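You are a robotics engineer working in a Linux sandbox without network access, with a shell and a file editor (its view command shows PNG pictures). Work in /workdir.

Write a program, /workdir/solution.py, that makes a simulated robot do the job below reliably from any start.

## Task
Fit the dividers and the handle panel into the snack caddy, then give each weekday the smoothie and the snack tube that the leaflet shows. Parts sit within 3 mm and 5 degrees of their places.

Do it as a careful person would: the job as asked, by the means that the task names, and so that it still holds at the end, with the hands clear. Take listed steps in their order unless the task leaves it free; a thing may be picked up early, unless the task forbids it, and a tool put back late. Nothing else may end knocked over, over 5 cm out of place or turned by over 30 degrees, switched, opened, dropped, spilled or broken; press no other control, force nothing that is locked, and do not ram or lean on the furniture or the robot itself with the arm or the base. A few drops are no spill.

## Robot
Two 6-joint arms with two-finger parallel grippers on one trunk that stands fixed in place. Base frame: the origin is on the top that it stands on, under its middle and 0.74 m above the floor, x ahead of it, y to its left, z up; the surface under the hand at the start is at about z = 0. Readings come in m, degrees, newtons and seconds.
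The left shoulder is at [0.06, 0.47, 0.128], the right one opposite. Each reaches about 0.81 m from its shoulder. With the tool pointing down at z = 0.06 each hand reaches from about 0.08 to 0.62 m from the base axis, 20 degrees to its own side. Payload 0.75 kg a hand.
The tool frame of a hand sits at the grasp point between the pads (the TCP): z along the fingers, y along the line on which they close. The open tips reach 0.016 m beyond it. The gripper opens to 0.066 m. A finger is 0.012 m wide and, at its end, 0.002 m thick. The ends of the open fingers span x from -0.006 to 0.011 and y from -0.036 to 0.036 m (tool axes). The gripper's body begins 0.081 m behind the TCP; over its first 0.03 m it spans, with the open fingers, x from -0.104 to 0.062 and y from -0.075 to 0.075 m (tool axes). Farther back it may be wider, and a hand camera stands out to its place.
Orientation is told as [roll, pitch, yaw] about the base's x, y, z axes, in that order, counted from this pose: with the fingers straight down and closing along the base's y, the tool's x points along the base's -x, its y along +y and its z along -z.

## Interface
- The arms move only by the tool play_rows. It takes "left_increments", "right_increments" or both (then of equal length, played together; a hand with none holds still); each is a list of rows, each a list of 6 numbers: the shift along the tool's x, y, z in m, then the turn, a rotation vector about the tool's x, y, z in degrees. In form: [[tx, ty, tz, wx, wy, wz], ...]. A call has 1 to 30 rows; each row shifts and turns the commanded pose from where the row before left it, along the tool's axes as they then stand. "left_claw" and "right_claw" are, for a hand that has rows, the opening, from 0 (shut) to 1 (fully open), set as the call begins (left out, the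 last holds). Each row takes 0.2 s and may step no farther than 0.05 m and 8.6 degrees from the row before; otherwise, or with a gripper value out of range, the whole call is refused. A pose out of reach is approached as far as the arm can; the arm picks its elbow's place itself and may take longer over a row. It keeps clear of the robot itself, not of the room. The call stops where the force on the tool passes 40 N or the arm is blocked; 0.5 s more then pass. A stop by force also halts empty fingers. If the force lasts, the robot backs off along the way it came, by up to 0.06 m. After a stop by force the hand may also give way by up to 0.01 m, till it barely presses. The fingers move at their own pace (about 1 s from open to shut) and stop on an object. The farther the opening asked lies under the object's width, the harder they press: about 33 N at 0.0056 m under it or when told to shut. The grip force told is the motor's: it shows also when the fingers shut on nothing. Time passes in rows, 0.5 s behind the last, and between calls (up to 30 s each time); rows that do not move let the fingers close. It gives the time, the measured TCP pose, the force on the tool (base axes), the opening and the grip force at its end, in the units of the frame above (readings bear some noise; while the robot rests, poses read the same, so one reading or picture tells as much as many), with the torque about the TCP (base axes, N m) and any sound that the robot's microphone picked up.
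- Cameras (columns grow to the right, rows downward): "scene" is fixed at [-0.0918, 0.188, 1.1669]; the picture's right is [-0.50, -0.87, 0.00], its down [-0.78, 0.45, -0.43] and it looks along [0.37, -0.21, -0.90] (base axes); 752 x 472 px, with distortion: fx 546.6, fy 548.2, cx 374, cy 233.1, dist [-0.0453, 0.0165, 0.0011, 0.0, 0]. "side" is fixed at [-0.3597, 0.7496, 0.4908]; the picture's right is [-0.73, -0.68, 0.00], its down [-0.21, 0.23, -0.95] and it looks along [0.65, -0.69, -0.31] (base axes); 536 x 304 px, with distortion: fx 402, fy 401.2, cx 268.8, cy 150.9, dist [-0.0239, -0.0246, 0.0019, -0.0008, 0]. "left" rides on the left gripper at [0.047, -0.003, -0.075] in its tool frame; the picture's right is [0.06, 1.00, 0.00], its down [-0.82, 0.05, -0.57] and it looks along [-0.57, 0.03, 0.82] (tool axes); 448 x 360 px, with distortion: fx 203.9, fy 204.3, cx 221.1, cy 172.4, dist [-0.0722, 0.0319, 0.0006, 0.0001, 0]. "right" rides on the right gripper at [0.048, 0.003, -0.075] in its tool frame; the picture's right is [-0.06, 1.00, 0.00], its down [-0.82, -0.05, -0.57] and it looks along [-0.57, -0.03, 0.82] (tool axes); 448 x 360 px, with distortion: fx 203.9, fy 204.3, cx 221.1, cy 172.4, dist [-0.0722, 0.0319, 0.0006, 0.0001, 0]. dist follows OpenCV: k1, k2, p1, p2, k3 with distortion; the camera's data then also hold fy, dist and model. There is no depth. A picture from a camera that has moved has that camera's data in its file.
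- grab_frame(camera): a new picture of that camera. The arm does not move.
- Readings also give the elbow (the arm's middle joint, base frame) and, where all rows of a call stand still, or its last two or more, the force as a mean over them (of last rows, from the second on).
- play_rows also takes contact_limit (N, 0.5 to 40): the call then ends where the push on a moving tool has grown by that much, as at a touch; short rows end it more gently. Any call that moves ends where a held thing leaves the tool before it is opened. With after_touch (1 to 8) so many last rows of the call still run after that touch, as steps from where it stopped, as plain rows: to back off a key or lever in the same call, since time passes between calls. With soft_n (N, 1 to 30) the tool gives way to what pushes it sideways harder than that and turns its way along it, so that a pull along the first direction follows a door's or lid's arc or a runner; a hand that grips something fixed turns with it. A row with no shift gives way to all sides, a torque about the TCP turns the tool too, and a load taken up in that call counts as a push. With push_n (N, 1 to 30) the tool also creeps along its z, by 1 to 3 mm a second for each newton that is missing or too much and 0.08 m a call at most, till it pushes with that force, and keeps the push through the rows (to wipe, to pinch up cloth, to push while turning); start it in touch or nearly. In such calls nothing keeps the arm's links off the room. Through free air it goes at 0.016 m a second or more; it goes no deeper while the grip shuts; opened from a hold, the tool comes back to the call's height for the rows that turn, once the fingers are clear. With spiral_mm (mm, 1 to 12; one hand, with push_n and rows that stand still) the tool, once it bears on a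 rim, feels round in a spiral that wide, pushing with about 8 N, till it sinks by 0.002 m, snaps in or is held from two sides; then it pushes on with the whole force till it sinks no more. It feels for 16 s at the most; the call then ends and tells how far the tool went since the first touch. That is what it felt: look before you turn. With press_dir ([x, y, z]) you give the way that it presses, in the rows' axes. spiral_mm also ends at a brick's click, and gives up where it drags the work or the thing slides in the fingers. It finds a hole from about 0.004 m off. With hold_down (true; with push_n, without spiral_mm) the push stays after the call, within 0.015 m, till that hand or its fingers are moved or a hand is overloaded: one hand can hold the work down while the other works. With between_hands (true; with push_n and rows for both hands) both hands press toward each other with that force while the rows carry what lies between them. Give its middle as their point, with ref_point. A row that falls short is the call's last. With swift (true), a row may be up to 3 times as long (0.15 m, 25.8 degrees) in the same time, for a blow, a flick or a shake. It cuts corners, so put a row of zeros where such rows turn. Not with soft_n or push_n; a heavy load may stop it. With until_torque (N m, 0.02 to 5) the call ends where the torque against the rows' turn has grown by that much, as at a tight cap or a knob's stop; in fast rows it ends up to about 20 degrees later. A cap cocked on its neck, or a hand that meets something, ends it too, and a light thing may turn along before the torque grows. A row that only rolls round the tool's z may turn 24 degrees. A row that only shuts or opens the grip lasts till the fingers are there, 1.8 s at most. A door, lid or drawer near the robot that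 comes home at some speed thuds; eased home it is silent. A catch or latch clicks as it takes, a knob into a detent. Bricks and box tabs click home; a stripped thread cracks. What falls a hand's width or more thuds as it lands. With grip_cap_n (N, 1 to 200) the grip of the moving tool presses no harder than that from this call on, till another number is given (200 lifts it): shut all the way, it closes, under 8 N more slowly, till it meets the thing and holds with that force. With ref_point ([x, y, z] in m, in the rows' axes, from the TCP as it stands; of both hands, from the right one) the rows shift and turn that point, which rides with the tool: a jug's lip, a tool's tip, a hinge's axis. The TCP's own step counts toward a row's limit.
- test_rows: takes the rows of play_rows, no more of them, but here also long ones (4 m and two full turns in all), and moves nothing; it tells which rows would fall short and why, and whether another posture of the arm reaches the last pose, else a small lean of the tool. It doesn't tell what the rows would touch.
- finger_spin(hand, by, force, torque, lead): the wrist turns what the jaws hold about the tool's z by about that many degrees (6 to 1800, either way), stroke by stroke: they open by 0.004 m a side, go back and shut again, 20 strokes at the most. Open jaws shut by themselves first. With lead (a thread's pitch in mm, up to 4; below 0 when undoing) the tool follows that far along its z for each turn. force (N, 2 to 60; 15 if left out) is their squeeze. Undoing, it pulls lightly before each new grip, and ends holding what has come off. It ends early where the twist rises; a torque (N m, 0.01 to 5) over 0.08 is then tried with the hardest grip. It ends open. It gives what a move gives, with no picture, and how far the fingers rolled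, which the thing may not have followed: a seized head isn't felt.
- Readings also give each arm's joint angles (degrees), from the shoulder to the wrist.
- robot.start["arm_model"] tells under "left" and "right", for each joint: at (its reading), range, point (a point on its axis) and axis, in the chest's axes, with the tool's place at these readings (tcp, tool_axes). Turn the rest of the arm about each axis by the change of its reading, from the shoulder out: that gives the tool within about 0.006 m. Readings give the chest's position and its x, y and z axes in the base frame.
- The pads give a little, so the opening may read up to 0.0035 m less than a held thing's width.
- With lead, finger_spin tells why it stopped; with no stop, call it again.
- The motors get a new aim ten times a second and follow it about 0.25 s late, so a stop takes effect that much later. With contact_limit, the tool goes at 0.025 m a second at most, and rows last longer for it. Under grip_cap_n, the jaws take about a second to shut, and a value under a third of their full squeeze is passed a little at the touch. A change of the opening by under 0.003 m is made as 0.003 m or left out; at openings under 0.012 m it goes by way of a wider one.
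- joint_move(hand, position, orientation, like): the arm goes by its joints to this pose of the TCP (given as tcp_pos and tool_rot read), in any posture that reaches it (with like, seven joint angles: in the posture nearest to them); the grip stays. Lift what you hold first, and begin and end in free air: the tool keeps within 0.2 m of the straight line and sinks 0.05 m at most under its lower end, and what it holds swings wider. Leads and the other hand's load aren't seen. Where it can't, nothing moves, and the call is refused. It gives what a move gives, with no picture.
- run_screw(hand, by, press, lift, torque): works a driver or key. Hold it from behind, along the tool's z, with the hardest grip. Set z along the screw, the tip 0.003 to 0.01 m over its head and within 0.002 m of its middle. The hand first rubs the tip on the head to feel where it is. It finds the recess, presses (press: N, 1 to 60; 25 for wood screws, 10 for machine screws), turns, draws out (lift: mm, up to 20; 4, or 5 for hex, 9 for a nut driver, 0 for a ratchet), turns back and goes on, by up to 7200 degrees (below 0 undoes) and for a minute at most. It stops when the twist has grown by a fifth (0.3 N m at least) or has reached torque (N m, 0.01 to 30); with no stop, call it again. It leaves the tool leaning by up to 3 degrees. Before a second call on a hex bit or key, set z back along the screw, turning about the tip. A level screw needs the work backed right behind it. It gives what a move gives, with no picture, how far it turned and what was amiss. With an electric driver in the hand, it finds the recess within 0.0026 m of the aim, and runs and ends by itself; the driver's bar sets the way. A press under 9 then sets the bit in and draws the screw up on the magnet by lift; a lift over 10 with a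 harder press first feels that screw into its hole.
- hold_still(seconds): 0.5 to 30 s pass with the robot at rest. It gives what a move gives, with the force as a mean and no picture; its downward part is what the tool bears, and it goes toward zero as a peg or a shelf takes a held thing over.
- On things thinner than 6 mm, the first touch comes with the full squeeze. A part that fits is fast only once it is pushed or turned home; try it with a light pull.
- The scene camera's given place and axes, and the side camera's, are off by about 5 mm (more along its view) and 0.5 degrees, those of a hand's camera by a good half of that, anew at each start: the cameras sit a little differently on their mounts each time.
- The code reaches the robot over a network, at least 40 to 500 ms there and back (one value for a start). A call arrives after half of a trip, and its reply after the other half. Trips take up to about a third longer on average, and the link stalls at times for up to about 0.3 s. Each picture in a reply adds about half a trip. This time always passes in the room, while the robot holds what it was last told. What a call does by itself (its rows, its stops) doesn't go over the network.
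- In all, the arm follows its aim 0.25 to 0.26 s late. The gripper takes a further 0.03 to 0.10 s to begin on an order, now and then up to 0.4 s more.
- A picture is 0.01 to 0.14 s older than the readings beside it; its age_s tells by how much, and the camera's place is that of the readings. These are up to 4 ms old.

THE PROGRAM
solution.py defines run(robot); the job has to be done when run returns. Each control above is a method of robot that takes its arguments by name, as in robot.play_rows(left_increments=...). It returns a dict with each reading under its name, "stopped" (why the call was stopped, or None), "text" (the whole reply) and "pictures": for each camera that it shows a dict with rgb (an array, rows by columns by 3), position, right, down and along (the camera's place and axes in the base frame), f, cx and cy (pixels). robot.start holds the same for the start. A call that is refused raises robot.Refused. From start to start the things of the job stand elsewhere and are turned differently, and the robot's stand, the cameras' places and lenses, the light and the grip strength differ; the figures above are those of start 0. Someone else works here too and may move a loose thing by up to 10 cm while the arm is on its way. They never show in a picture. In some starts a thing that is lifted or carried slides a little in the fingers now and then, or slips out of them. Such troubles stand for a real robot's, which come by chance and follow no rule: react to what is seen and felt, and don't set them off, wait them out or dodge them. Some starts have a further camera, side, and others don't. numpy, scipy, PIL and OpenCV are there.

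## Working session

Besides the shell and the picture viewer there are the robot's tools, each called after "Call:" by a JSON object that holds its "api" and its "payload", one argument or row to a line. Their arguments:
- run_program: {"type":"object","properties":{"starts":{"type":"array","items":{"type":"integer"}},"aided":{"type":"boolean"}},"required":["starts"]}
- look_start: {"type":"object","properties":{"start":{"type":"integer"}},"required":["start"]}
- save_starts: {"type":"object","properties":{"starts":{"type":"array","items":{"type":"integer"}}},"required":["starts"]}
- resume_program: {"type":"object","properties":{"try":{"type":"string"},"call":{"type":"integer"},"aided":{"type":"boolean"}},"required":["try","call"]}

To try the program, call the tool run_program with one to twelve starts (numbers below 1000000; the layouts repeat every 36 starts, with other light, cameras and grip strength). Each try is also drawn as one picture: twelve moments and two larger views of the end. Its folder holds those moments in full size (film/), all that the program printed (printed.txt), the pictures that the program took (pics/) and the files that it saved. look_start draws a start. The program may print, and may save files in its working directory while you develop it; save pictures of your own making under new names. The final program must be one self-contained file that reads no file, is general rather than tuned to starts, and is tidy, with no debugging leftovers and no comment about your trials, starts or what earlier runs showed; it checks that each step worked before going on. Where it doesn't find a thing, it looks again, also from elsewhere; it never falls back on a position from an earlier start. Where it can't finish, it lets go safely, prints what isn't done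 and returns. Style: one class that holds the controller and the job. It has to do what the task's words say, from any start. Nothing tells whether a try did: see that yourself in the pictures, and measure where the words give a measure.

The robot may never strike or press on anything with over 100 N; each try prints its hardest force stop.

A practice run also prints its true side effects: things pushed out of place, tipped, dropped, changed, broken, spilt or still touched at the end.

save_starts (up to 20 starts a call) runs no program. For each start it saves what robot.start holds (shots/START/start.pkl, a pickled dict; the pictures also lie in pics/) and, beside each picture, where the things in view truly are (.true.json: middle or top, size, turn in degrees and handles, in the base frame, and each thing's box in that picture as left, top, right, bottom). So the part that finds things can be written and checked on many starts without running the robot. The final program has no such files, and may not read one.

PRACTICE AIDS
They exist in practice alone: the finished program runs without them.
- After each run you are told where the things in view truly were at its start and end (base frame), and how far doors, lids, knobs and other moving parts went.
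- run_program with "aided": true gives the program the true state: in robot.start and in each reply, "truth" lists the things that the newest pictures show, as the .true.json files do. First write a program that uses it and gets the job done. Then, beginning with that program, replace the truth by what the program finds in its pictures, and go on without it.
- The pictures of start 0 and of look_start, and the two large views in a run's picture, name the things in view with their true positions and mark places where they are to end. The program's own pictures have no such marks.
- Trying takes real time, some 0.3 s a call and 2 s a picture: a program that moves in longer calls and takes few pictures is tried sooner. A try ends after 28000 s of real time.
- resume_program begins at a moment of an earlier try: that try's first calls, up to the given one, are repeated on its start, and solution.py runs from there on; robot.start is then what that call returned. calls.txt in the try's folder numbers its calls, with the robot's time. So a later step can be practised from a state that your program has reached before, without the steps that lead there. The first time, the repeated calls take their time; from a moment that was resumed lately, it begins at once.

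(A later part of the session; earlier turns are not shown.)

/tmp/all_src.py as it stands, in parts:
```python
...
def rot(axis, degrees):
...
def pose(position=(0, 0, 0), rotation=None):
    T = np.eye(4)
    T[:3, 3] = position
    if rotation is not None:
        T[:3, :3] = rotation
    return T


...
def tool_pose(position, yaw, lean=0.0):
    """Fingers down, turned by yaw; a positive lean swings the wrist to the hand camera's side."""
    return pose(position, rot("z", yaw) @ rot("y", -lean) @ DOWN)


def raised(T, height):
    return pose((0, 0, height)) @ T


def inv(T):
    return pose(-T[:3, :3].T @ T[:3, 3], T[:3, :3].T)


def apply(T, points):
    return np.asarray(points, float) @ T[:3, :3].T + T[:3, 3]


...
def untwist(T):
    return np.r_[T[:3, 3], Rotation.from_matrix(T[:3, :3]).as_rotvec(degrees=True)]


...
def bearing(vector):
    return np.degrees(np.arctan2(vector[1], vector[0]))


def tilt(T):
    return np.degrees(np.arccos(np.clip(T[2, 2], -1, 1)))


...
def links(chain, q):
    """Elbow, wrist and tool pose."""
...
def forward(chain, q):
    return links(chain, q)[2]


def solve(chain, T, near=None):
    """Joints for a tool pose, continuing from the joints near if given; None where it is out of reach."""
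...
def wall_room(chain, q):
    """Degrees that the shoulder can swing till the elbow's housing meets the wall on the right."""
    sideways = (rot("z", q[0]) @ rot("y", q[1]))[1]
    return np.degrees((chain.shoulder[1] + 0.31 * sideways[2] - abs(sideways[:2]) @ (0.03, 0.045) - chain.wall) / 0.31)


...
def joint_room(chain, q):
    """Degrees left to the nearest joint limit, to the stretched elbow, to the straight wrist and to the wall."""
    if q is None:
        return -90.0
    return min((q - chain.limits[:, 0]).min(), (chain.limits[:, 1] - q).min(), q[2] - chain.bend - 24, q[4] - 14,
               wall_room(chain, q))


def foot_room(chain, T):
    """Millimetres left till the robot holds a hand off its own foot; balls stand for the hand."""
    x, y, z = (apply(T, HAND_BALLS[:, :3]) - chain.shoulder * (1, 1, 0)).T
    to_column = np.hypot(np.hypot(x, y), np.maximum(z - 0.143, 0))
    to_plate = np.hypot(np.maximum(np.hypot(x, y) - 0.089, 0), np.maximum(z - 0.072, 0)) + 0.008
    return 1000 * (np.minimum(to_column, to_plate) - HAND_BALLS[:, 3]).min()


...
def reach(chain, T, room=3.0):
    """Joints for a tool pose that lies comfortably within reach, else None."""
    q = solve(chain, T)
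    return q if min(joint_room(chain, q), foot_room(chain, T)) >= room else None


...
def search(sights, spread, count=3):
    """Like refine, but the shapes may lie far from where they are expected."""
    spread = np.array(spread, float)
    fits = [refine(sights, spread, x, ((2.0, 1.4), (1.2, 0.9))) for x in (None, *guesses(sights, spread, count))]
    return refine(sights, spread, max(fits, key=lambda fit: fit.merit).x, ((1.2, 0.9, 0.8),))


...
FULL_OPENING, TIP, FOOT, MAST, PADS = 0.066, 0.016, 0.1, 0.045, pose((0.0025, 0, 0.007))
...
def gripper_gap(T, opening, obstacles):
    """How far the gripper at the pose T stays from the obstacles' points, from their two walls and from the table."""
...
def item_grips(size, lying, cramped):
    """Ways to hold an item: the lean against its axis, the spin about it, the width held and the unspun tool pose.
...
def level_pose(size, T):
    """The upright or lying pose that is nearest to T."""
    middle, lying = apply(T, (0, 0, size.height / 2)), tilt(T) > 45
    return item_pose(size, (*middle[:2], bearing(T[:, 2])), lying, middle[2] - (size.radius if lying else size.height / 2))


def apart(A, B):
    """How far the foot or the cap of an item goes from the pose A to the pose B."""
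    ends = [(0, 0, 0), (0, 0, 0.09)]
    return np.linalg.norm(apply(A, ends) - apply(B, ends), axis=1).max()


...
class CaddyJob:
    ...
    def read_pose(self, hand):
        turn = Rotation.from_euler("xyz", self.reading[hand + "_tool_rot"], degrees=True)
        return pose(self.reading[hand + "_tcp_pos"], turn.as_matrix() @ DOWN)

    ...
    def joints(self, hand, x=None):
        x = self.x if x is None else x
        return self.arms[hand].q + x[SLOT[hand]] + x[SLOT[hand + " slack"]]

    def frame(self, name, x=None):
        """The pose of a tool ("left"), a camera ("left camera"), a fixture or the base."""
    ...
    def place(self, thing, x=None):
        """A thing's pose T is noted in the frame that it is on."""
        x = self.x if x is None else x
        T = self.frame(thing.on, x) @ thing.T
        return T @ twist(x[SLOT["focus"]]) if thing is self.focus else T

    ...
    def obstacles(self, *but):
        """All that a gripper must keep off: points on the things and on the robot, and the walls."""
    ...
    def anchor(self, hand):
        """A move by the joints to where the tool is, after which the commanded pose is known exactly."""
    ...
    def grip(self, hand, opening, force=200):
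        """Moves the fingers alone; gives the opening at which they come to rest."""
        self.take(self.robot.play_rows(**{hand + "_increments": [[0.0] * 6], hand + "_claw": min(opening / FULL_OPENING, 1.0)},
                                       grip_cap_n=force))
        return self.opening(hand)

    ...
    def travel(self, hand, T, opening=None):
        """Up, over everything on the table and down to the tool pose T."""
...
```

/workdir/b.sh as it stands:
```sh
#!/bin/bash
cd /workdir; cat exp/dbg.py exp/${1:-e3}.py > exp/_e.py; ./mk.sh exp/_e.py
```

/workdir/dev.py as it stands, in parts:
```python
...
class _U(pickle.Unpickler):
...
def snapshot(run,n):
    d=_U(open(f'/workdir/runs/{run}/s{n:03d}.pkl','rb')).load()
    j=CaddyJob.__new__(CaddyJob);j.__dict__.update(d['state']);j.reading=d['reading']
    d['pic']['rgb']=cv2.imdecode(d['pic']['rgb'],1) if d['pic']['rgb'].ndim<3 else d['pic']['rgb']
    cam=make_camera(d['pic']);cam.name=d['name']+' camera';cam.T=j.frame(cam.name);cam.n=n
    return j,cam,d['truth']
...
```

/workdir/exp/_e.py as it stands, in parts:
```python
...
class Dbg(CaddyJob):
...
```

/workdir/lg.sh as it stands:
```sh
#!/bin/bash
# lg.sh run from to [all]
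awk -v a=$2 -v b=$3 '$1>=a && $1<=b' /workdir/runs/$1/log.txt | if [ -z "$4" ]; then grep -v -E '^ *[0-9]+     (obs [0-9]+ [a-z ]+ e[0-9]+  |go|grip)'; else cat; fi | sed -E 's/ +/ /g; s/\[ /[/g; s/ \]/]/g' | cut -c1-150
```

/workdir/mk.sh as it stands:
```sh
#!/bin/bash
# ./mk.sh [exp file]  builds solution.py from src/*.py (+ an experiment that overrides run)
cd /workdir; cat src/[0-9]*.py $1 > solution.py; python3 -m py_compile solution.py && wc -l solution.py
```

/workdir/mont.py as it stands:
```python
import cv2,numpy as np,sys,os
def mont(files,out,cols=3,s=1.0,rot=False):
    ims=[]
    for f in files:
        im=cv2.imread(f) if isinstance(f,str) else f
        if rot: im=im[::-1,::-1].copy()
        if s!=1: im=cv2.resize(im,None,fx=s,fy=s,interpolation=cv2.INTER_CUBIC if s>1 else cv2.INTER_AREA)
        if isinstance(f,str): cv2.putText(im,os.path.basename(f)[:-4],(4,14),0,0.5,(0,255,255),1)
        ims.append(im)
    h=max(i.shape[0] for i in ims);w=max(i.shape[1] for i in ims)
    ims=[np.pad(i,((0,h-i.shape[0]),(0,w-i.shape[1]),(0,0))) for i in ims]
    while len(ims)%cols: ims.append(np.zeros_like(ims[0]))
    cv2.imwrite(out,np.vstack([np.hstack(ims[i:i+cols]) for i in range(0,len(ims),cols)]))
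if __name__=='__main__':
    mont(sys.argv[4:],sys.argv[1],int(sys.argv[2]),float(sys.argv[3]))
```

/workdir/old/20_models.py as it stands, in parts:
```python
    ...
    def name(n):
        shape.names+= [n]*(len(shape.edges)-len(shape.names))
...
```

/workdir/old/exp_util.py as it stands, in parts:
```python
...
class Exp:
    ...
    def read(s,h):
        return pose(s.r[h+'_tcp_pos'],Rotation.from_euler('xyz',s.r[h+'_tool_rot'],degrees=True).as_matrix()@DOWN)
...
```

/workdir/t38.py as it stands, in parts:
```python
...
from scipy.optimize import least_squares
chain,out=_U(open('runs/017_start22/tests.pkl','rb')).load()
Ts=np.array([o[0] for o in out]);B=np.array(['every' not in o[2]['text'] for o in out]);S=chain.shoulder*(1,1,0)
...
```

```bash
cd /workdir && ./lg.sh 019_start45 497 556 all; ls runs/019_start45 | grep -v pkl; cat t34.py
```

```text
 497 go right 5 [172. -152. 140.] miss [0.6 -0.3 0.4] [0. 0. 0.3] F [0.3, 0.3, -2.3] o42.0
 497 obs 126 right e324 0.65/211 [-1.6 -0.6 -0.8] [-0.2 0.3 0.]
 497 obs 126 right e54 0.83/60 [-0. -2.8 2.6] [-1.6 1.5 0.]
 497 confirmed
 497 MOVE almond tube right 0 gaps [22. 6.8] cell
 500 go right 10 [207. -249. 154.] miss [1. -1.4 0.8] [0.1 -0. 0.1] F [0.4, -0.3, 1.6] o54.0
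 500 survey 127 right unknown []
 500 TROUBLE RuntimeError('a almond tube is not where it was')
 502 grip left [0.04] -> 0.0381 0.1
 503 grip right [0.06] -> 0.0621 0.0
 506 go right 14 [300. -470. 300.] miss [-1.1 0.5 0.7] [-0.1 -0.2 0.] F [0.6, 0.8, -2.7] o62.1
 506 obs 128 scene e324 0.61/206 [-0.2 -1.1 0.2] [0. 0. -0.1]
 506 find caddy 128 True [215.3 -63.1] 49.6
 506 STEP fill cpu 38
 506 survey 129 scene str_:4 alm:new[206. -250.] unknown []
 506 MOVE strawberry smoothie right -90 gaps [22. 22.] (array([365.4, -284.6]), 90)
 517 go right 21 [201. -549. 86.] miss [3.4 -1.1 -0.2] [0.2 -0.1 -0.2] F [1.0, 1.3, 2.5] o56.1
 517 survey 130 right str_:4 alm:2 unknown []
 517 obs 130 right e104 0.77/98 [-0.1 0. 0.] [-0. 0. -0.]
 518 go right 2 [202. -552. 58.] miss [0.4 -0.7 0.7] [0.1 0.1 0.1] F [0.8, 1.0, 2.0] o56.1
 518 obs 131 right e104 0.73/108 [0.7 -0.1 0.2] [-0.1 -0.1 0.]
 520 go right 1 [202. -552. 52.] miss [0.5 -0.4 0.3] [-0.3 0.1 0.3] F [0.6, -0.5, 2.7] o56.1
 521 go right 4 [202. -552. 28.] miss [-0. -0.3 15.9] [-0.4 0. 0.2] F [0.4, -0.5, 1.7] ADRIFT o56.1
 521 TROUBLE RuntimeError('the right arm does not get to its goal')
 522 grip left [0.05] -> 0.0462 0.0
 523 grip right [0.06] -> 0.0639 0.1
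 525 go right 9 [202. -552. 190.] miss [1.8 -0.4 16.3] [-0.1 -0.2 0.4] F [0.4, -1.8, -2.6] ADRIFT o63.9
 530 go right 15 [300. -470. 300.] miss [-1.2 -1.2 2.1] [-0.1 -0.2 0.] F [-1.6, -0.7, -2.3] o63.9
 530 obs 132 scene e324 0.62/210 [-0. -1.1 0.1] [0. 0. -0.1]
 530 find caddy 132 True [215.4 -63.] 49.5
 530 STEP fill cpu 43
 530 survey 133 scene str_:4 alm:1 unknown []
 530 MOVE almond tube right -10 gaps [22. 7.7] cell
 536 go right 15 [208. -246. 154.] miss [-1.6 -2.5 -0.7] [-0. 0.2 0.3] F [1.5, 0.6, 2.0] o54.0
 536 survey 134 right unknown []
 536 TROUBLE RuntimeError('a almond tube is not where it was')
 537 grip left [0.05] -> 0.0543 0.1
 538 grip right [0.06] -> 0.0621 0.1
 542 go right 14 [300. -470. 300.] miss [-1.4 0.5 2.] [-0.2 0.1 0.2] F [-0.4, 1.0, -2.4] o62.1
 542 obs 135 scene e324 0.62/209 [-0.1 -0.8 0.1] [-0. 0. -0.]
 542 find caddy 135 True [215.5 -63.2] 49.4
 542 STEP fill cpu 46
 542 survey 136 scene str_:0 alm:new[206. -250.] unknown []
 542 MOVE strawberry smoothie right -90 gaps [22. 22.] (array([365.4, -284.6]), 90)
 552 go right 21 [201. -549. 86.] miss [-0.7 -0.5 -0.4] [0.2 0.2 -0.5] F [1.2, 0.9, 2.1] o56.1
 552 survey 137 right str_:5 alm:2 unknown []
 552 obs 137 right e104 0.76/100 [-0.1 0. -0.] [0. 0.1 -0.]
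 554 go right 2 [202. -552. 59.] miss [0.6 0.8 -0.] [0.3 -0.1 0.1] F [1.4, 0.1, 1.6] o56.1
 554 obs 138 right e104 0.75/111 [0.8 -0.1 0.] [-0. -0.1 0.]
 555 go right 1 [202. -552. 52.] miss [0.2 0.1 1.1] [-0.1 -0.1 -0.] F [1.3, 0.2, 2.2] o56.1
 556 go right 4 [202. -552. 28.] miss [0.7 0.3 13.3] [-0. -0.2 -0.2] F [0.6, -0.7, 2.0] ADRIFT o56.1
 556 TROUBLE RuntimeError('the right arm does not get to its goal')
calls.txt
film
film.png
log.txt
pics
printed.txt
solution.py
exec(open("dev.py").read())
run=sys.argv[1];ims=[]
for n in map(int,sys.argv[2:]):
    j,cam,tr=snapshot(run,n)
    seen=j.survey(cam);s=2.0 if cam.name[0]=='s' else 1.4
    im=canvas(cam,s)
    for it in j.items:
        if it.on!='base': continue
        T=j.place(it);sh=round_shape(it.size,apply(inv(T),cam.T[:3,3]))
        si=make_sight(cam,sh,lambda z: inv(cam.T)@T,None)
        if any(it is o for o in seen): show([si],np.zeros(6),s,im)
        p=project(cam,apply(T,(0,0,.05)))*s;cv2.putText(im,it.name[:3],tuple(map(int,p)),0,.5,(255,255,255) if any(it is o for o in seen) else (255,0,0),1,cv2.LINE_AA)
    if cam.name[0]=='s':
        p=project(cam,np.array([.3,-.33,0]))*s;x,y=int(np.clip(p[0]-313,0,im.shape[1]-627)),int(np.clip(p[1]-252,0,im.shape[0]-504));im=im[y:y+504,x:x+627]
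    ims.append(cv2.resize(im,(627,504)))
while len(ims)%2: ims.append(ims[0]*0)
cv2.imwrite('v/a.png',np.vstack([np.hstack(ims[i:i+2]) for i in range(0,len(ims),2)]))
```

```bash
cd /workdir && python3 t34.py 019_start45 127 130 131 134; grep -n -E '^ *[0-9]+.* (519|520|521|522)\.' runs/019_start45/calls.txt | cut -c1-600 | head; python3 - <<'E'
exec(open("dev.py").read())
j,cam,tr=snapshot('019_start45',131)
a=j.arms['right'];q=j.joints('right');T=j.frame('right')
print(q,T,a.chain.wall,wall_room(a.chain,q),foot_room(a.chain,T),a.chain.limits.T,a.chain.shoulder)
T2=raised(T,-0.03);q2=solve(a.chain,T2);print(q2,joint_room(a.chain,q2),wall_room(a.chain,q2),foot_room(a.chain,T2),links(a.chain,q2)[:2])
print([t for t in tr if 'straw' in t['name']])
E
```

```text
348:348 519.6 s play_rows
349:349 520.8 s play_rows
350:350 521.8 s play_rows
351:351 522.8 s play_rows
[ -23.221  -16.572  143.603   -6.147   66.911 -109.078] [[-0.018 -0.966 -0.257  0.202]
 [-1.     0.018  0.003 -0.553]
 [ 0.001  0.257 -0.966  0.059]
 [ 0.     0.     0.     1.   ]] -0.649806804005219 29.93752288493188 11.774391153009955 [[-175. -104.    2. -175. -105. -175.]
 [ 175.   70.  178.  175.  126.  175.]] [ 0.06  -0.47   0.128]
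[ -23.221  -11.466  146.43    -6.597   59.025 -108.09 ] 27.937450236377472 27.937450236377472 11.758720360231921 (array([ 0.059, -0.47 ,  0.434]), array([ 0.254, -0.553,  0.222]))
[{'name': 'strawberry smoothie', 'centre': [0.134, -0.119, 0.056], 'size': [0.039, 0.039, 0.1], 'yaw': -55.0, 'tilt': 0, 'foot_top_z': [0.006, 0.106]}, {'name': 'strawberry smoothie', 'centre': [0.199, -0.555, 0.019], 'size': [0.039, 0.039, 0.1], 'yaw': 178.0, 'tilt': 90, 'foot_top_z': [-0.004, 0.042]}]
```

View /workdir/v/a.png

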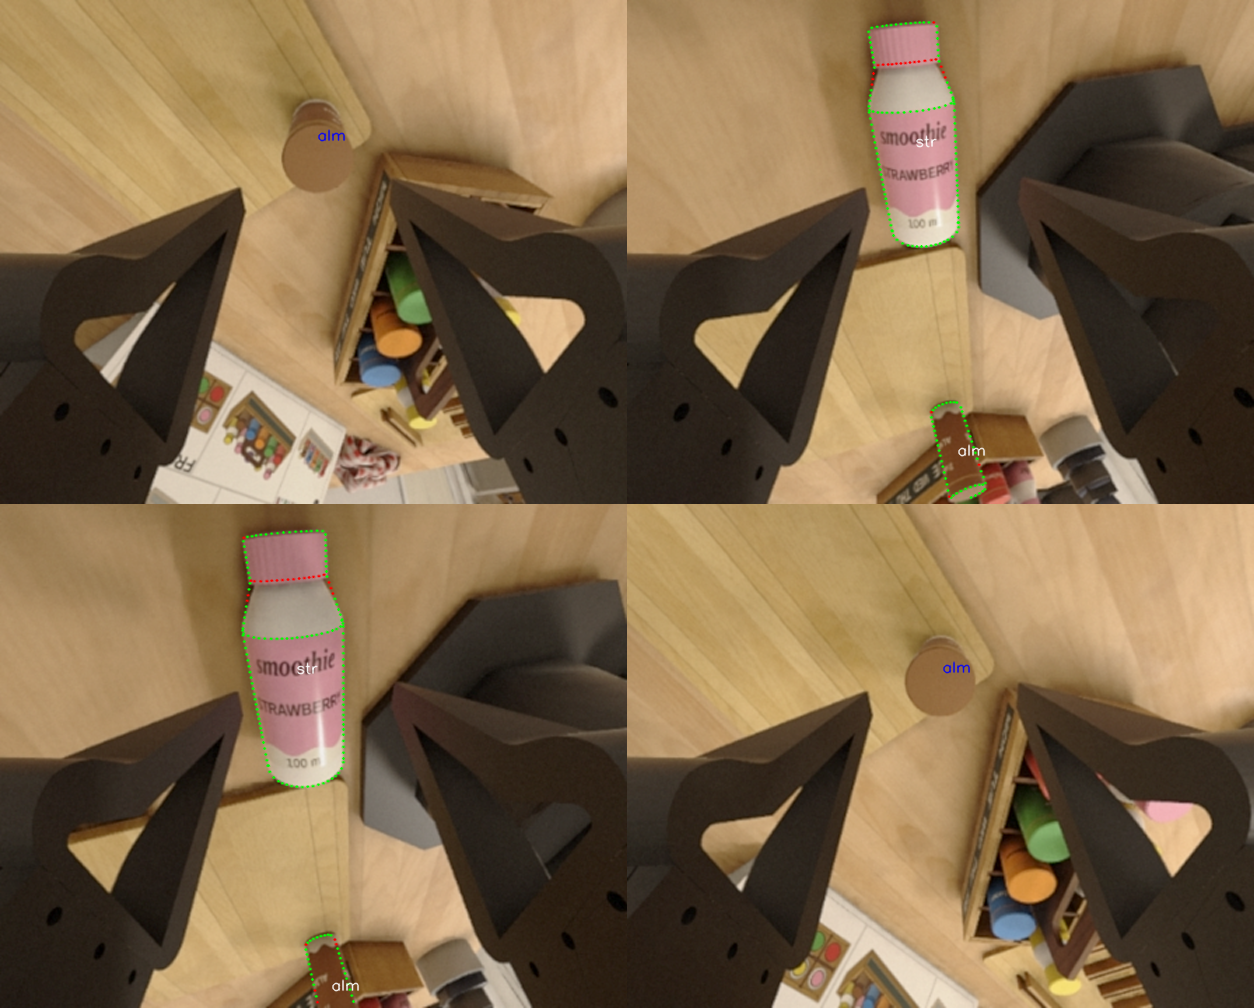

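```bash
cd /workdir && ls exp; python3 - <<'E'
exec(open("dev.py").read())
for n in (130,131):
    j,cam,tr=snapshot('019_start45',n)
    print(j.reading['text'][-900:])
    print(j.read_pose('right'),j.frame('right'),j.arms['right'].q,foot_room(j.arms['right'].chain,j.read_pose('right')),foot_room(j.arms['right'].chain,j.arms['right'].command))
j,cam,tr=snapshot('019_start45',132)
E
```

```text
_e.py
dbg.py
e1.py
e2.py
e3.py
e4.py
time_s: 516.7
left_tcp_pos: [0.3011, 0.4652, 0.2996]
left_tool_rot: [-1.5, -11.5, 0.8]
left_wrist_force: [1.2, -1.3, 2.1]
left_ft_torque: [-0.03, -0.08, -0.08]
left_opening: 0.0381
left_grip_force: 0.1
left_joint angles: [0.0, -28.2, 0.0, 103.8, 1.4, 93.0, 0.8]
left_elbow: [-0.029, 0.47, 0.4209]
right_tcp_pos: [0.2069, -0.5419, 0.0856]
right_tool_rot: [13.2, -3.5, 85.5]
right_wrist_force: [1.0, 1.3, 2.5]
right_ft_torque: [0.09, 0.04, 0.1]
right_opening: 0.0561
right_grip_force: 0.0
right_joint angles: [-24.5, -20.5, 0.0, 140.5, -1.4, 73.6, -109.9]
right_elbow: [0.0148, -0.4501, 0.43]
right joints allow a turn about the tool's z of: [280.0, -60.0]
chest position: [-0.0001, -0.0, 0.1282]
chest axes: [[1.0, 0.0, 0.0], [0.0, 1.0, 0.0], [0.0, 0.0, 1.0]]
[[-0.078 -0.972 -0.223  0.207]
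 [-0.995  0.062  0.077 -0.542]
 [-0.061  0.228 -0.972  0.086]
 [ 0.     0.     0.     1.   ]] [[-0.028 -0.967 -0.255  0.204]
 [-1.     0.027  0.01  -0.55 ]
 [-0.003  0.255 -0.967  0.086]
 [ 0.     0.     0.     1.   ]] [ -24.506  -20.443  140.561   -1.331   73.476 -109.88 ] 15.668321004370357 14.620452827089618
time_s: 518.4
left_tcp_pos: [0.3011, 0.4652, 0.2996]
left_tool_rot: [-1.5, -11.5, 0.8]
left_wrist_force: [1.4, -0.9, 1.0]
left_ft_torque: [0.01, -0.06, -0.02]
left_opening: 0.0381
left_grip_force: 0.0
left_joint angles: [0.0, -28.2, 0.0, 103.8, 1.4, 93.0, 0.8]
left_elbow: [-0.029, 0.47, 0.4209]
right_tcp_pos: [0.2048, -0.5449, 0.059]
right_tool_rot: [13.4, -3.0, 85.7]
right_wrist_force: [0.8, 1.0, 2.0]
right_ft_torque: [0.07, 0.05, -0.1]
right_opening: 0.0561
right_grip_force: 0.1
right_joint angles: [-24.9, -17.0, 0.0, 143.7, -2.2, 66.9, -109.9]
right_elbow: [0.0322, -0.4569, 0.4321]
right joints allow a turn about the tool's z of: [280.0, -60.0]
chest position: [-0.0001, -0.0, 0.1282]
chest axes: [[1.0, 0.0, 0.0], [0.0, 1.0, 0.0], [0.0, 0.0, 1.0]]
[[-0.075 -0.971 -0.227  0.205]
 [-0.996  0.061  0.068 -0.545]
 [-0.052  0.231 -0.971  0.059]
 [ 0.     0.     0.     1.   ]] [[-0.018 -0.966 -0.257  0.202]
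 [-1.     0.018  0.003 -0.553]
 [ 0.001  0.257 -0.966  0.059]
 [ 0.     0.     0.     1.   ]] [ -24.944  -16.931  143.714   -2.124   66.82  -109.928] 9.03237286290253 7.1980640557671105
```

```bash
cd /workdir && cat exp/e4.py; ls *.py | tr '\n' ' '; ls runs/017_start22; sed -n 340,352p runs/019_start45/calls.txt
```

```text
def run(robot):
    j=Dbg(robot);hand='right';arm=j.arms[hand];rng=np.random.default_rng(1)
    j.anchor(hand);j.travel(hand,tool_pose((0.2,-0.25,0.25),55,0));j.anchor(hand)
    out=[];t0=time.time()
    while len(out)<700:
        r,a=rng.uniform(0.1,0.26),rng.uniform(0,125)
        p=arm.chain.shoulder*(1,1,0)+r*rot('z',a)[:,0]+(0,0,rng.choice([0.025,0.05,0.09,0.11]))
        T=tool_pose(p,rng.uniform(-180,180),rng.uniform(-50,50))
        q=reach(arm.chain,T,4)
        if q is None: continue
        way=[forward(arm.chain,k) for k in np.linspace(arm.q,solve(arm.chain,raised(T,.12)) if reach(arm.chain,raised(T,.12)) is not None else q,4)[1:]]+[T]
        rows=[untwist(inv(A)@B).tolist() for A,B in zip([arm.command]+way,way)]
        try: res=robot.test_rows(right_increments=rows)
        except robot.Refused as e: res={'text':'REF '+str(e)}
        out.append((T,q,{k:v for k,v in res.items() if k!='pictures'}))
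        if len(out)<3: print(str(out[-1][2])[:500])
    pickle.dump((arm.chain,out),open('tests.pkl','wb'))
core.py dev.py ed.py mont.py ov1.py solution.py t1.py t10.py t11.py t12.py t13.py t14.py t15.py t16.py t17.py t18.py t19.py t2.py t20.py t21.py t22.py t23.py t24.py t25.py t26.py t27.py t28.py t29.py t3.py t30.py t31.py t32.py t33.py t34.py t35.py t36.py t37.py t38.py t39.py t4.py t40.py t41.py t5.py t6.py t7.py t8.py t9.py calls.txt
film
film.png
log.txt
pics
printed.txt
solution.py
tests.pkl
340 502.6 s play_rows
341 506.2 s play_rows
342 506.2 s grab_frame
343 507.5 s grab_frame
344 516.7 s play_rows
345 516.8 s grab_frame
346 518.4 s play_rows
347 518.5 s grab_frame
348 519.6 s play_rows
349 520.8 s play_rows
350 521.8 s play_rows
351 522.8 s play_rows
352 525.4 s play_rows
```

```bash
cd /workdir && cat t38.py | head -60; echo ------; cat t39.py | head -50; python3 - <<'E'
exec(open("dev.py").read())
ch,out=_U(open('runs/017_start22/tests.pkl','rb')).load()
import collections,re
print(collections.Counter(re.sub(r'[-\d.]+','#',o[2]['text'])[:260] for o in out).most_common(6))
print([o[2] for o in out if 'short' in o[2]['text']][0])
E
```

```text
exec(open("dev.py").read())
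from scipy.optimize import least_squares
chain,out=_U(open('runs/017_start22/tests.pkl','rb')).load()
Ts=np.array([o[0] for o in out]);B=np.array(['every' not in o[2]['text'] for o in out]);S=chain.shoulder*(1,1,0)
Q=np.array([o[1] for o in out])
def clear(p,nb):
    out=[]
    for k,(cz,h,R) in enumerate(p[:3*nb].reshape(-1,3)):
      for x,y,z,r in p[3*nb:].reshape(-1,4):
        for s in (-1,1):
            P=Ts[:,:3,:3]@np.array([x,s*y,z])+Ts[:,:3,3]-S
            out.append(np.hypot(np.maximum(np.hypot(P[:,0],P[:,1])-abs(h),0),np.maximum(P[:,2]-cz,0))-r-(R if k else 0))
    return np.min(out,0)
rng=np.random.default_rng(0)
for nb,n in ((1,1),(1,2),(1,3),(2,2),(2,3)):
    best=None
    for k in range(20):
        p0=np.r_[np.c_[rng.uniform(.0,.15,nb),rng.uniform(0,.1,nb),rng.uniform(-.02,.02,nb)].ravel(),np.c_[rng.uniform(-.08,.04,n),rng.uniform(0,.06,n),rng.uniform(-.18,0,n),rng.uniform(.05,.12,n)].ravel()]
        r=least_squares(lambda p:np.logaddexp(0,clear(p,nb)*np.where(B,1,-1)/.002),p0,loss='soft_l1',max_nfev=60)
        if best is None or r.cost<best.cost: best=r
    c=clear(best.x,nb);print(best.x[:3*nb].round(3),best.x[3*nb:].reshape(-1,4).round(3).tolist(),'wrong',np.sort(c[(c<0)!=B]*1e3).round(0))
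------
from t27 import *
j=truejob(7)
for p,seat in zip(j.parts,SEATS): p.on,p.T='caddy',seat
it=[i for i in j.items if i.name[:3]=='blu'][0]
for i in j.items:
    if i is not it: i.on,i.T='caddy',pose((*i.cell,FLOOR))
print(it.T[:3,3],it.T[:3,2],j.x[SLOT['leaflet']])
ob=j.obstacles(it);ob2=j.obstacles(it,'leaflet')
for g in item_grips(it.size,True):
    T=it.T@g.spin@g.T
    for h,a in j.arms.items():
        if reach(a.chain,T,4) is not None:
            gp=gripper_gap(T,g.width+.009,ob)
            if gp>-.015: print(h,g.lean,round(bearing(g.spin[:,0])),round(gp*1e3,1),round(gripper_gap(T,g.width+.009,ob2)*1e3,1),round(joint_room(a.chain,solve(a.chain,T))))
[('every row is in reach', 502), ("right hand would fall short: row # (row #: the arm would meet the robot's body; short by # m and # degrees; no clear posture reaches the last pose from here)", 99), ("right hand would fall short: row # (row #: the arm would meet the robot's body; short by # m and # degrees; no clear posture reaches the last pose from here; it does with the tool turned by [#, #, #] degrees about the base axes)", 93), ("right hand would fall short: row # (row #: the arm would meet the robot's body; short by # m and # degrees; another posture of the arm reaches the last pose)", 2), ("right hand would fall short: row #, #, # (row #: the arm would meet the robot's body; short by # m and # degrees; no clear posture reaches the last pose from here)", 2), ("right hand would fall short: row #, # (row #: the arm would meet the robot's body; short by # m and # degrees; no clear posture reaches the last pose from here)", 2)]
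{'stopped': None, 'text': "right hand would fall short: row 4 (row 4: the arm would meet the robot's body; short by 0.077 m and 0.0 degrees; no clear posture reaches the last pose from here)", 'right hand would fall short': "row 4 (row 4: the arm would meet the robot's body; short by 0.077 m and 0.0 degrees; no clear posture reaches the last pose from here)"}
```

```bash
cd /workdir && cat > t42.py <<'E'
exec(open("dev.py").read())
j,cam,tr=snapshot(sys.argv[1],int(sys.argv[2]))
it=[i for i in j.items if i.on=='base' and i.name.startswith(sys.argv[3])][0]
T=level_pose(it.size,j.place(it));ob=j.obstacles(it);print(T[:3,3],T[:3,2],len(it.failed))
for g in item_grips(it.size,tilt(T)>45,False):
    tool=T@g.spin@g.T
    for h,a in j.arms.items():
        q=solve(a.chain,tool)
        if joint_room(a.chain,q)>0 and foot_room(a.chain,tool)>-10:
            gp=gripper_gap(tool,g.width+.009,ob)
            if gp>-.015: print(h,g.lean,round(bearing(g.spin[:,0])),'gap',round(gp*1e3,1),'joint',round(joint_room(a.chain,q)),'foot',round(foot_room(a.chain,tool)),'up',reach(a.chain,raised(tool,.03)) is not None,[round(apart(tool,f)*1e3) for f in it.failed])
E
python3 t42.py 019_start45 150 str; ls runs/019_start45/*.pkl | tail -3
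```

```text
[ 0.201 -0.507  0.021] [-0.017 -1.     0.   ] 3
right -110 165 gap 20.6 joint 25 foot -3 up False [18, 18, 18]
right -90 180 gap 20.2 joint 23 foot -3 up True [22, 22, 22]
right -90 165 gap 22.0 joint 28 foot 11 up True [0, 1, 1]
runs/019_start45/s175.pkl
runs/019_start45/s176.pkl
runs/019_start45/s177.pkl
```

```bash
cd /workdir && cat > exp/e5.py <<'E'
def run(robot):
    j=Dbg(robot);hand='right';arm=j.arms[hand];rng=np.random.default_rng(2)
    j.anchor(hand);j.travel(hand,tool_pose((0.28,-0.38,0.2),20,0));j.anchor(hand)
    out=[]
    for opening in (0.066,0.048,0.03):
        j.grip(hand,opening);n=0
        while n<450:
            r,a=rng.uniform(0.09,0.19),rng.uniform(-50,100)
            p=arm.chain.shoulder*(1,1,0)+r*rot('z',a)[:,0]+(0,0,rng.choice([0.022,0.03,0.04,0.06,0.095]))
            T=tool_pose(p,rng.uniform(-180,180),rng.uniform(-45,45))@pose(rotation=rot('x',rng.uniform(-20,20)))
            T0=pose(0.1*rot('z',a)[:,0])@T
            q,q0=solve(arm.chain,T),solve(arm.chain,T0)
            if min(joint_room(arm.chain,q),joint_room(arm.chain,q0))<4 or foot_room(arm.chain,T0)<15 or abs(q-q0).max()>70 or foot_room(arm.chain,T)>15: continue
            way=[forward(arm.chain,k) for k in np.linspace(arm.q,q0,4)[1:]]+[T]
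            rows=[untwist(inv(A)@B).tolist() for A,B in zip([arm.command]+way,way)]
            try: res=robot.test_rows(right_increments=rows)
            except robot.Refused as e: res={'text':'REF '+str(e)}
            out.append((T,T0,opening,res['text']));n+=1
    pickle.dump((arm.chain,out),open('tests.pkl','wb'))
E
./b.sh e5
```

```text
1957 solution.py
```

Call:
{"api": "run_program", "payload": {
  "starts": [22]
}}

```text
start 22: the program ran to its end; ended at 607 s after 1356 calls; force stops 0; side effects: none; picture: runs/020_start22/film.png
truly, at the start (base frame, m): snack caddy middle [0.234, -0.045, 0.028], turned -124.0 degrees; divider middle [0.293, 0.342, 0.034], turned 0.0 degrees; divider middle [0.293, 0.282, 0.034], turned 0.0 degrees; divider middle [0.293, 0.222, 0.034], turned 0.0 degrees; divider middle [0.293, 0.162, 0.034], turned 0.0 degrees; handle panel middle [0.408, 0.252, 0.072], turned -90.0 degrees; strawberry smoothie middle [0.433, -0.181, 0.05], turned -46.0 degrees; mango smoothie middle [0.304, -0.255, 0.059], turned 136.0 degrees; blueberry smoothie middle [0.37, -0.247, 0.059], turned -14.0 degrees; strawberry smoothie middle [0.438, -0.554, 0.019], turned 2.0 degrees; mango smoothie middle [0.513, -0.295, 0.02], turned -87.0 degrees; raisin tube middle [0.153, -0.31, 0.018], turned 92.0 degrees; pistachio tube middle [0.325, -0.409, 0.05], turned -175.0 degrees; apricot tube middle [0.157, -0.356, 0.018], turned -104.0 degrees; cashew tube middle [0.343, -0.327, 0.05], turned -179.0 degrees; almond tube middle [0.238, -0.248, 0.05], turned -92.0 degrees
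truly, at the end (base frame, m): snack caddy middle [0.234, -0.045, 0.028], turned -124.0 degrees; divider middle [0.293, 0.342, 0.034], turned 0.0 degrees; divider middle [0.293, 0.282, 0.034], turned 0.0 degrees; divider middle [0.293, 0.222, 0.034], turned 0.0 degrees; divider middle [0.293, 0.162, 0.034], turned 0.0 degrees; handle panel middle [0.408, 0.252, 0.072], turned -90.0 degrees; strawberry smoothie middle [0.433, -0.181, 0.05], turned -46.0 degrees; mango smoothie middle [0.304, -0.255, 0.059], turned 136.0 degrees; blueberry smoothie middle [0.37, -0.247, 0.059], turned -14.0 degrees; strawberry smoothie middle [0.438, -0.554, 0.019], turned 2.0 degrees; mango smoothie middle [0.513, -0.295, 0.02], turned -87.0 degrees; raisin tube middle [0.153, -0.31, 0.018], turned 92.0 degrees; pistachio tube middle [0.325, -0.409, 0.05], turned -175.0 degrees; apricot tube middle [0.157, -0.356, 0.018], turned -104.0 degrees; cashew tube middle [0.343, -0.327, 0.05], turned -179.0 degrees; almond tube middle [0.238, -0.248, 0.05], turned -92.0 degrees
```

```bash
cd /workdir && cat > t43.py <<'E'
exec(open("dev.py").read())
import re,collections
from scipy.optimize import least_squares
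chain,out=_U(open('runs/020_start22/tests.pkl','rb')).load()
S=chain.shoulder*(1,1,0)
D=[];free=[]
for T,T0,o,text in out:
    m=re.search(r"short: row (\d+) \(row (\d+): the arm would meet the robot's body; short by ([\d.]+) m and ([\d.]+)",text)
    if 'every' in text: free.append((T,o))
    elif m and m[1]=='4' and float(m[3])<0.095:
        D.append((pose((T0-T)[:3,3]*float(m[3])/0.1)@T,o,float(m[3])))
if __name__=='__main__':
  print(len(D),len(free),len(out))
  print(collections.Counter(round(d[2]*1e3) for d in D).most_common(12))
  for o in (0.066,0.048,0.03):
    r=np.array([foot_room(chain,d[0]) for d in D if d[1]==o]);f=np.array([foot_room(chain,d[0]) for d in free if d[1]==o])
    print(o,len(r),np.percentile(r,[0,5,25,50,75,95,100]).round(1),len(f),np.percentile(f,[0,5,25,50]).round(1))
E
python3 t43.py
```

```text
984 354 1350
[(28, 25), (43, 24), (23, 24), (20, 24), (21, 22), (17, 21), (24, 21), (19, 19), (15, 19), (8, 19), (33, 18), (3, 18)]
0.066 358 [-25.7 -10.4  -1.7   2.4   7.   15.2  22.7] 89 [-15.8  -8.2  -0.    5.6]
0.048 325 [-21.8 -13.9  -5.9  -1.9   3.1  13.9  21.3] 119 [-16.5 -10.8  -1.8   4.6]
0.03 301 [-26.6 -17.8 -10.1  -5.2   2.6  15.4  20. ] 146 [-24.7 -13.1  -4.7   2.6]
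```

```bash
cd /workdir && cat > t44.py <<'E'
from t43 import *
Ts=np.array([d[0] for d in D]);O=np.array([d[1] for d in D])
Q=np.array([solve(chain,T) for T in Ts])
def clear(p,nf,nb,nbody,Ts=Ts,O=O,arg=False):
    bodies=p[:5*nbody].reshape(-1,5);balls=p[5*nbody:].reshape(-1,4);out=[]
    for k,(x,y,z,r) in enumerate(balls):
        for s in (-1,1):
            L=np.c_[np.full(len(Ts),x),s*(y+(O/2 if k<nf else 0*O)),np.full(len(Ts),z)]
            P=np.einsum('nij,nj->ni',Ts[:,:3,:3],L)+Ts[:,:3,3]-S
            for b,(cx,hx,hy,cz,R) in enumerate(bodies):
                out.append(np.linalg.norm(np.maximum(np.c_[abs(P[:,0]-cx)-abs(hx),abs(P[:,1])-abs(hy),P[:,2]-cz],0),axis=1)-r-(R if b else 0))
    return np.argmin(out,0) if arg else np.min(out,0)
if __name__=='__main__':
  rng=np.random.default_rng(int(sys.argv[1]))
  for nf,nb,nbody in eval(sys.argv[2]):
    best=None
    for k in range(8):
        p0=np.r_[np.c_[rng.uniform(-.02,.02,nbody),rng.uniform(0,.08,(nbody,2)),rng.uniform(0,.15,nbody),rng.uniform(-.02,.02,nbody)].ravel(),
           np.c_[rng.uniform(-.01,.01,nf),rng.uniform(0,.02,nf),rng.uniform(-.05,.01,nf),rng.uniform(.03,.06,nf)].ravel(),
           np.c_[rng.uniform(-.08,.04,nb),rng.uniform(0,.05,nb),rng.uniform(-.16,-.06,nb),rng.uniform(.04,.1,nb)].ravel()]
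        r=least_squares(lambda p:clear(p,nf,nb,nbody)/.002,p0,loss='soft_l1',max_nfev=50,x_scale=.01)
        if best is None or r.cost<best.cost: best=r
    c=clear(best.x,nf,nb,nbody)*1e3;print((nf,nb,nbody),round(best.cost),np.percentile(c,[0,1,5,25,75,95,99,100]).round(1));print(' ',best.x[:5*nbody].reshape(-1,5).round(4).tolist(),best.x[5*nbody:].reshape(-1,4).round(4).tolist(),flush=True)
E
(timeout 500 python3 t44.py 0 "[(1,1,1),(2,2,2)]" > /tmp/a.txt &  timeout 500 python3 t44.py 1 "[(1,2,2),(2,3,2)]" > /tmp/b.txt; wait); cat /tmp/a.txt /tmp/b.txt
```

```text
(1, 1, 1) 0 [-0. -0. -0. -0. -0. -0.  0.  0.]
  [[0.0389, 0.152, 0.1829, 0.1427, -0.0671]] [[-0.0021, 0.0043, -0.0353, 0.0], [-0.0214, 0.0179, -0.1076, -0.0]]
(2, 2, 2) 1225 [-19.8 -14.1  -8.7  -2.7   2.7   6.7  19.2  33.8]
  [[-102.3772, 102.4232, 0.0304, 0.0577, -0.0261], [-0.0184, 0.0132, 0.0678, 0.0755, -0.0239]] [[-0.0007, 0.0018, -0.0516, 0.0987], [0.0016, 0.0006, 0.0057, 0.0757], [0.0006, 0.0441, -0.0993, 0.103], [-0.1028, 0.0165, -0.1181, 0.0743]]
(1, 2, 2) 0 [0. 0. 0. 0. 0. 0. 0. 0.]
  [[-0.5638, 0.5594, 0.0002, 0.0014, 0.0006], [-0.0163, 0.2269, 0.1765, 0.2905, -0.1635]] [[-0.0002, 0.0016, -0.0775, 0.1635], [-0.0372, 0.0047, -0.1068, 0.1635], [-0.0106, 0.0063, -0.076, 0.063]]
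(2, 3, 2) 1336 [-22.3 -16.5  -9.7  -2.7   2.8   8.2  15.5  25.2]
  [[-7.8396, 7.8867, 0.0311, 0.0576, 0.1043], [-0.0177, 0.0083, 0.0513, 0.0692, -0.0053]] [[0.0021, 0.001, -0.0, 0.0774], [-0.0138, 0.014, -0.042, 0.0797], [-0.0395, 0.0244, -0.0849, -0.002], [0.0023, 0.0376, -0.0926, 0.1059], [-0.1029, 0.0183, -0.1194, 0.0723]]
```

```bash
cd /workdir && cat > t45.py <<'E'
from t43 import *
ims=[]
def pts(o,kind):
    if kind=='tip': return np.array([(0.003,s*o/2,TIP) for s in(-1,1)])
    if kind=='mid': return np.array([(0.002,s*(o/2+.012),-.03) for s in(-1,1)])
    if kind=='rail': return np.array([(0,s*.075,-.077) for s in(-1,1)])
    if kind=='motor': return np.array([(-.11,0,-.1)])
    if kind=='cam': return np.array([(.055,0,-.075)])
    if kind=='body': return np.array([(0,0,-.12)])
for kind in ('tip','mid','rail','motor','cam','body'):
    im=np.full((400,420,3),255,np.uint8)
    for k in range(0,420,50): cv2.line(im,(k*2,0),(k*2,400),(220,220,220));cv2.line(im,(0,399-k*2),(420,399-k*2),(220,220,220))
    for T,o,_ in D:
        for P in apply(T,pts(o,kind))-S:
            a=bearing(P);c=(int(np.clip(128+a*2,0,255)),0,int(np.clip(128-a*2,0,255)))
            cv2.circle(im,(int(np.hypot(*P[:2])*2000),399-int(P[2]*2000)),1,c,-1)
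    cv2.putText(im,kind,(5,15),0,.5,(0,0,0));ims.append(im)
cv2.imwrite('v/a.png',np.vstack([np.hstack(ims[:3]),np.hstack(ims[3:])]))
E
python3 t45.py
```

```text
(no output)
```

View /workdir/v/a.png

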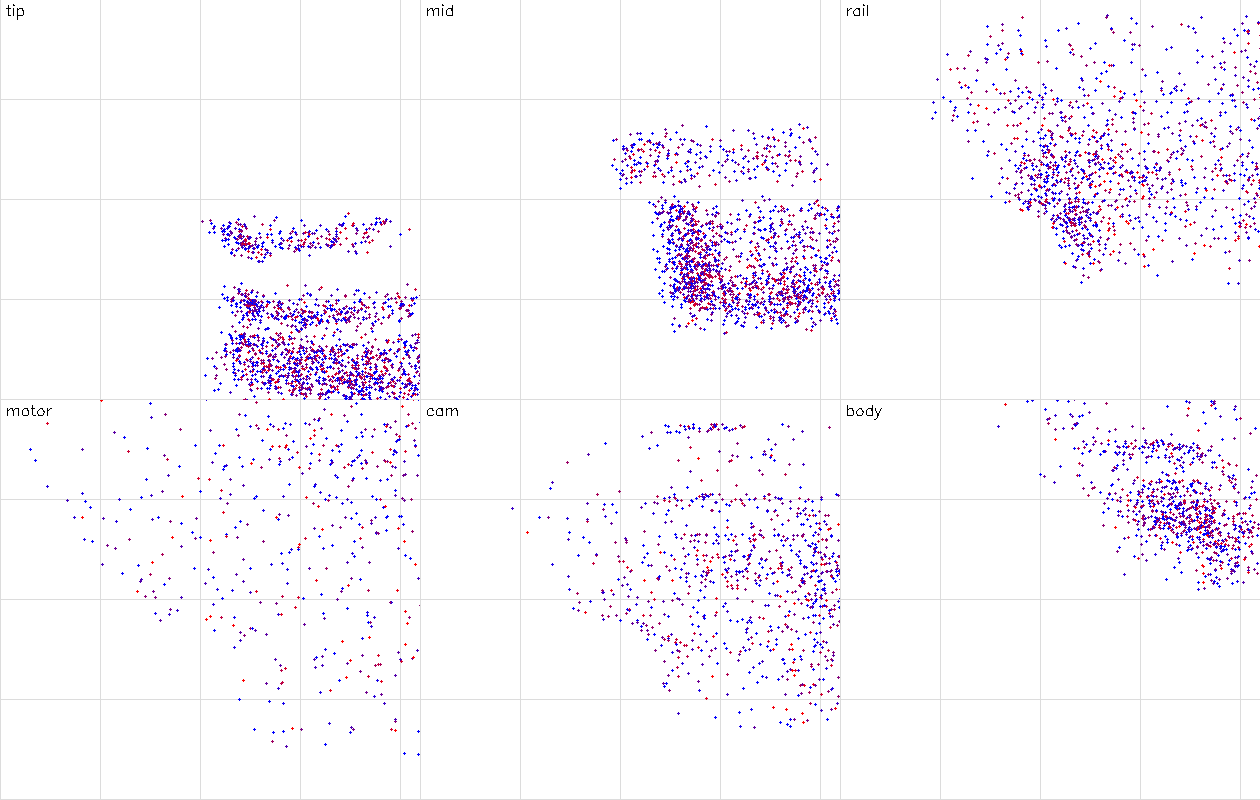

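```bash
cd /workdir && cat > t46.py <<'E'
from t43 import *
from t45 import pts
ims=[]
for kinds,z0,z1 in ((('tip',),0,.06),(('mid',),0,.085),(('rail',),0,.1),(('rail','cam'),.1,.125),(('rail','cam','motor'),.125,.16),(('rail','cam','motor'),.16,.25)):
    im=np.full((420,400,3),255,np.uint8)
    for r in (100,125,150): cv2.circle(im,(60,240),int(r*1.6),(200,200,200))
    for T,o,_ in D:
      for kind in kinds:
        for P in apply(T,pts(o,kind))-S:
            if z0<P[2]<z1: cv2.circle(im,(60+int(P[0]*1600),240-int(P[1]*1600)),1,{'cam':(0,0,255),'motor':(0,160,0)}.get(kind,(0,0,0)),-1)
    cv2.putText(im,str((kinds,z0,z1)),(5,415),0,.5,(255,0,0));ims.append(im)
cv2.imwrite('v/a.png',np.vstack([np.hstack(ims[:3]),np.hstack(ims[3:])]))
E
python3 t46.py
```

```text
(no output)
```

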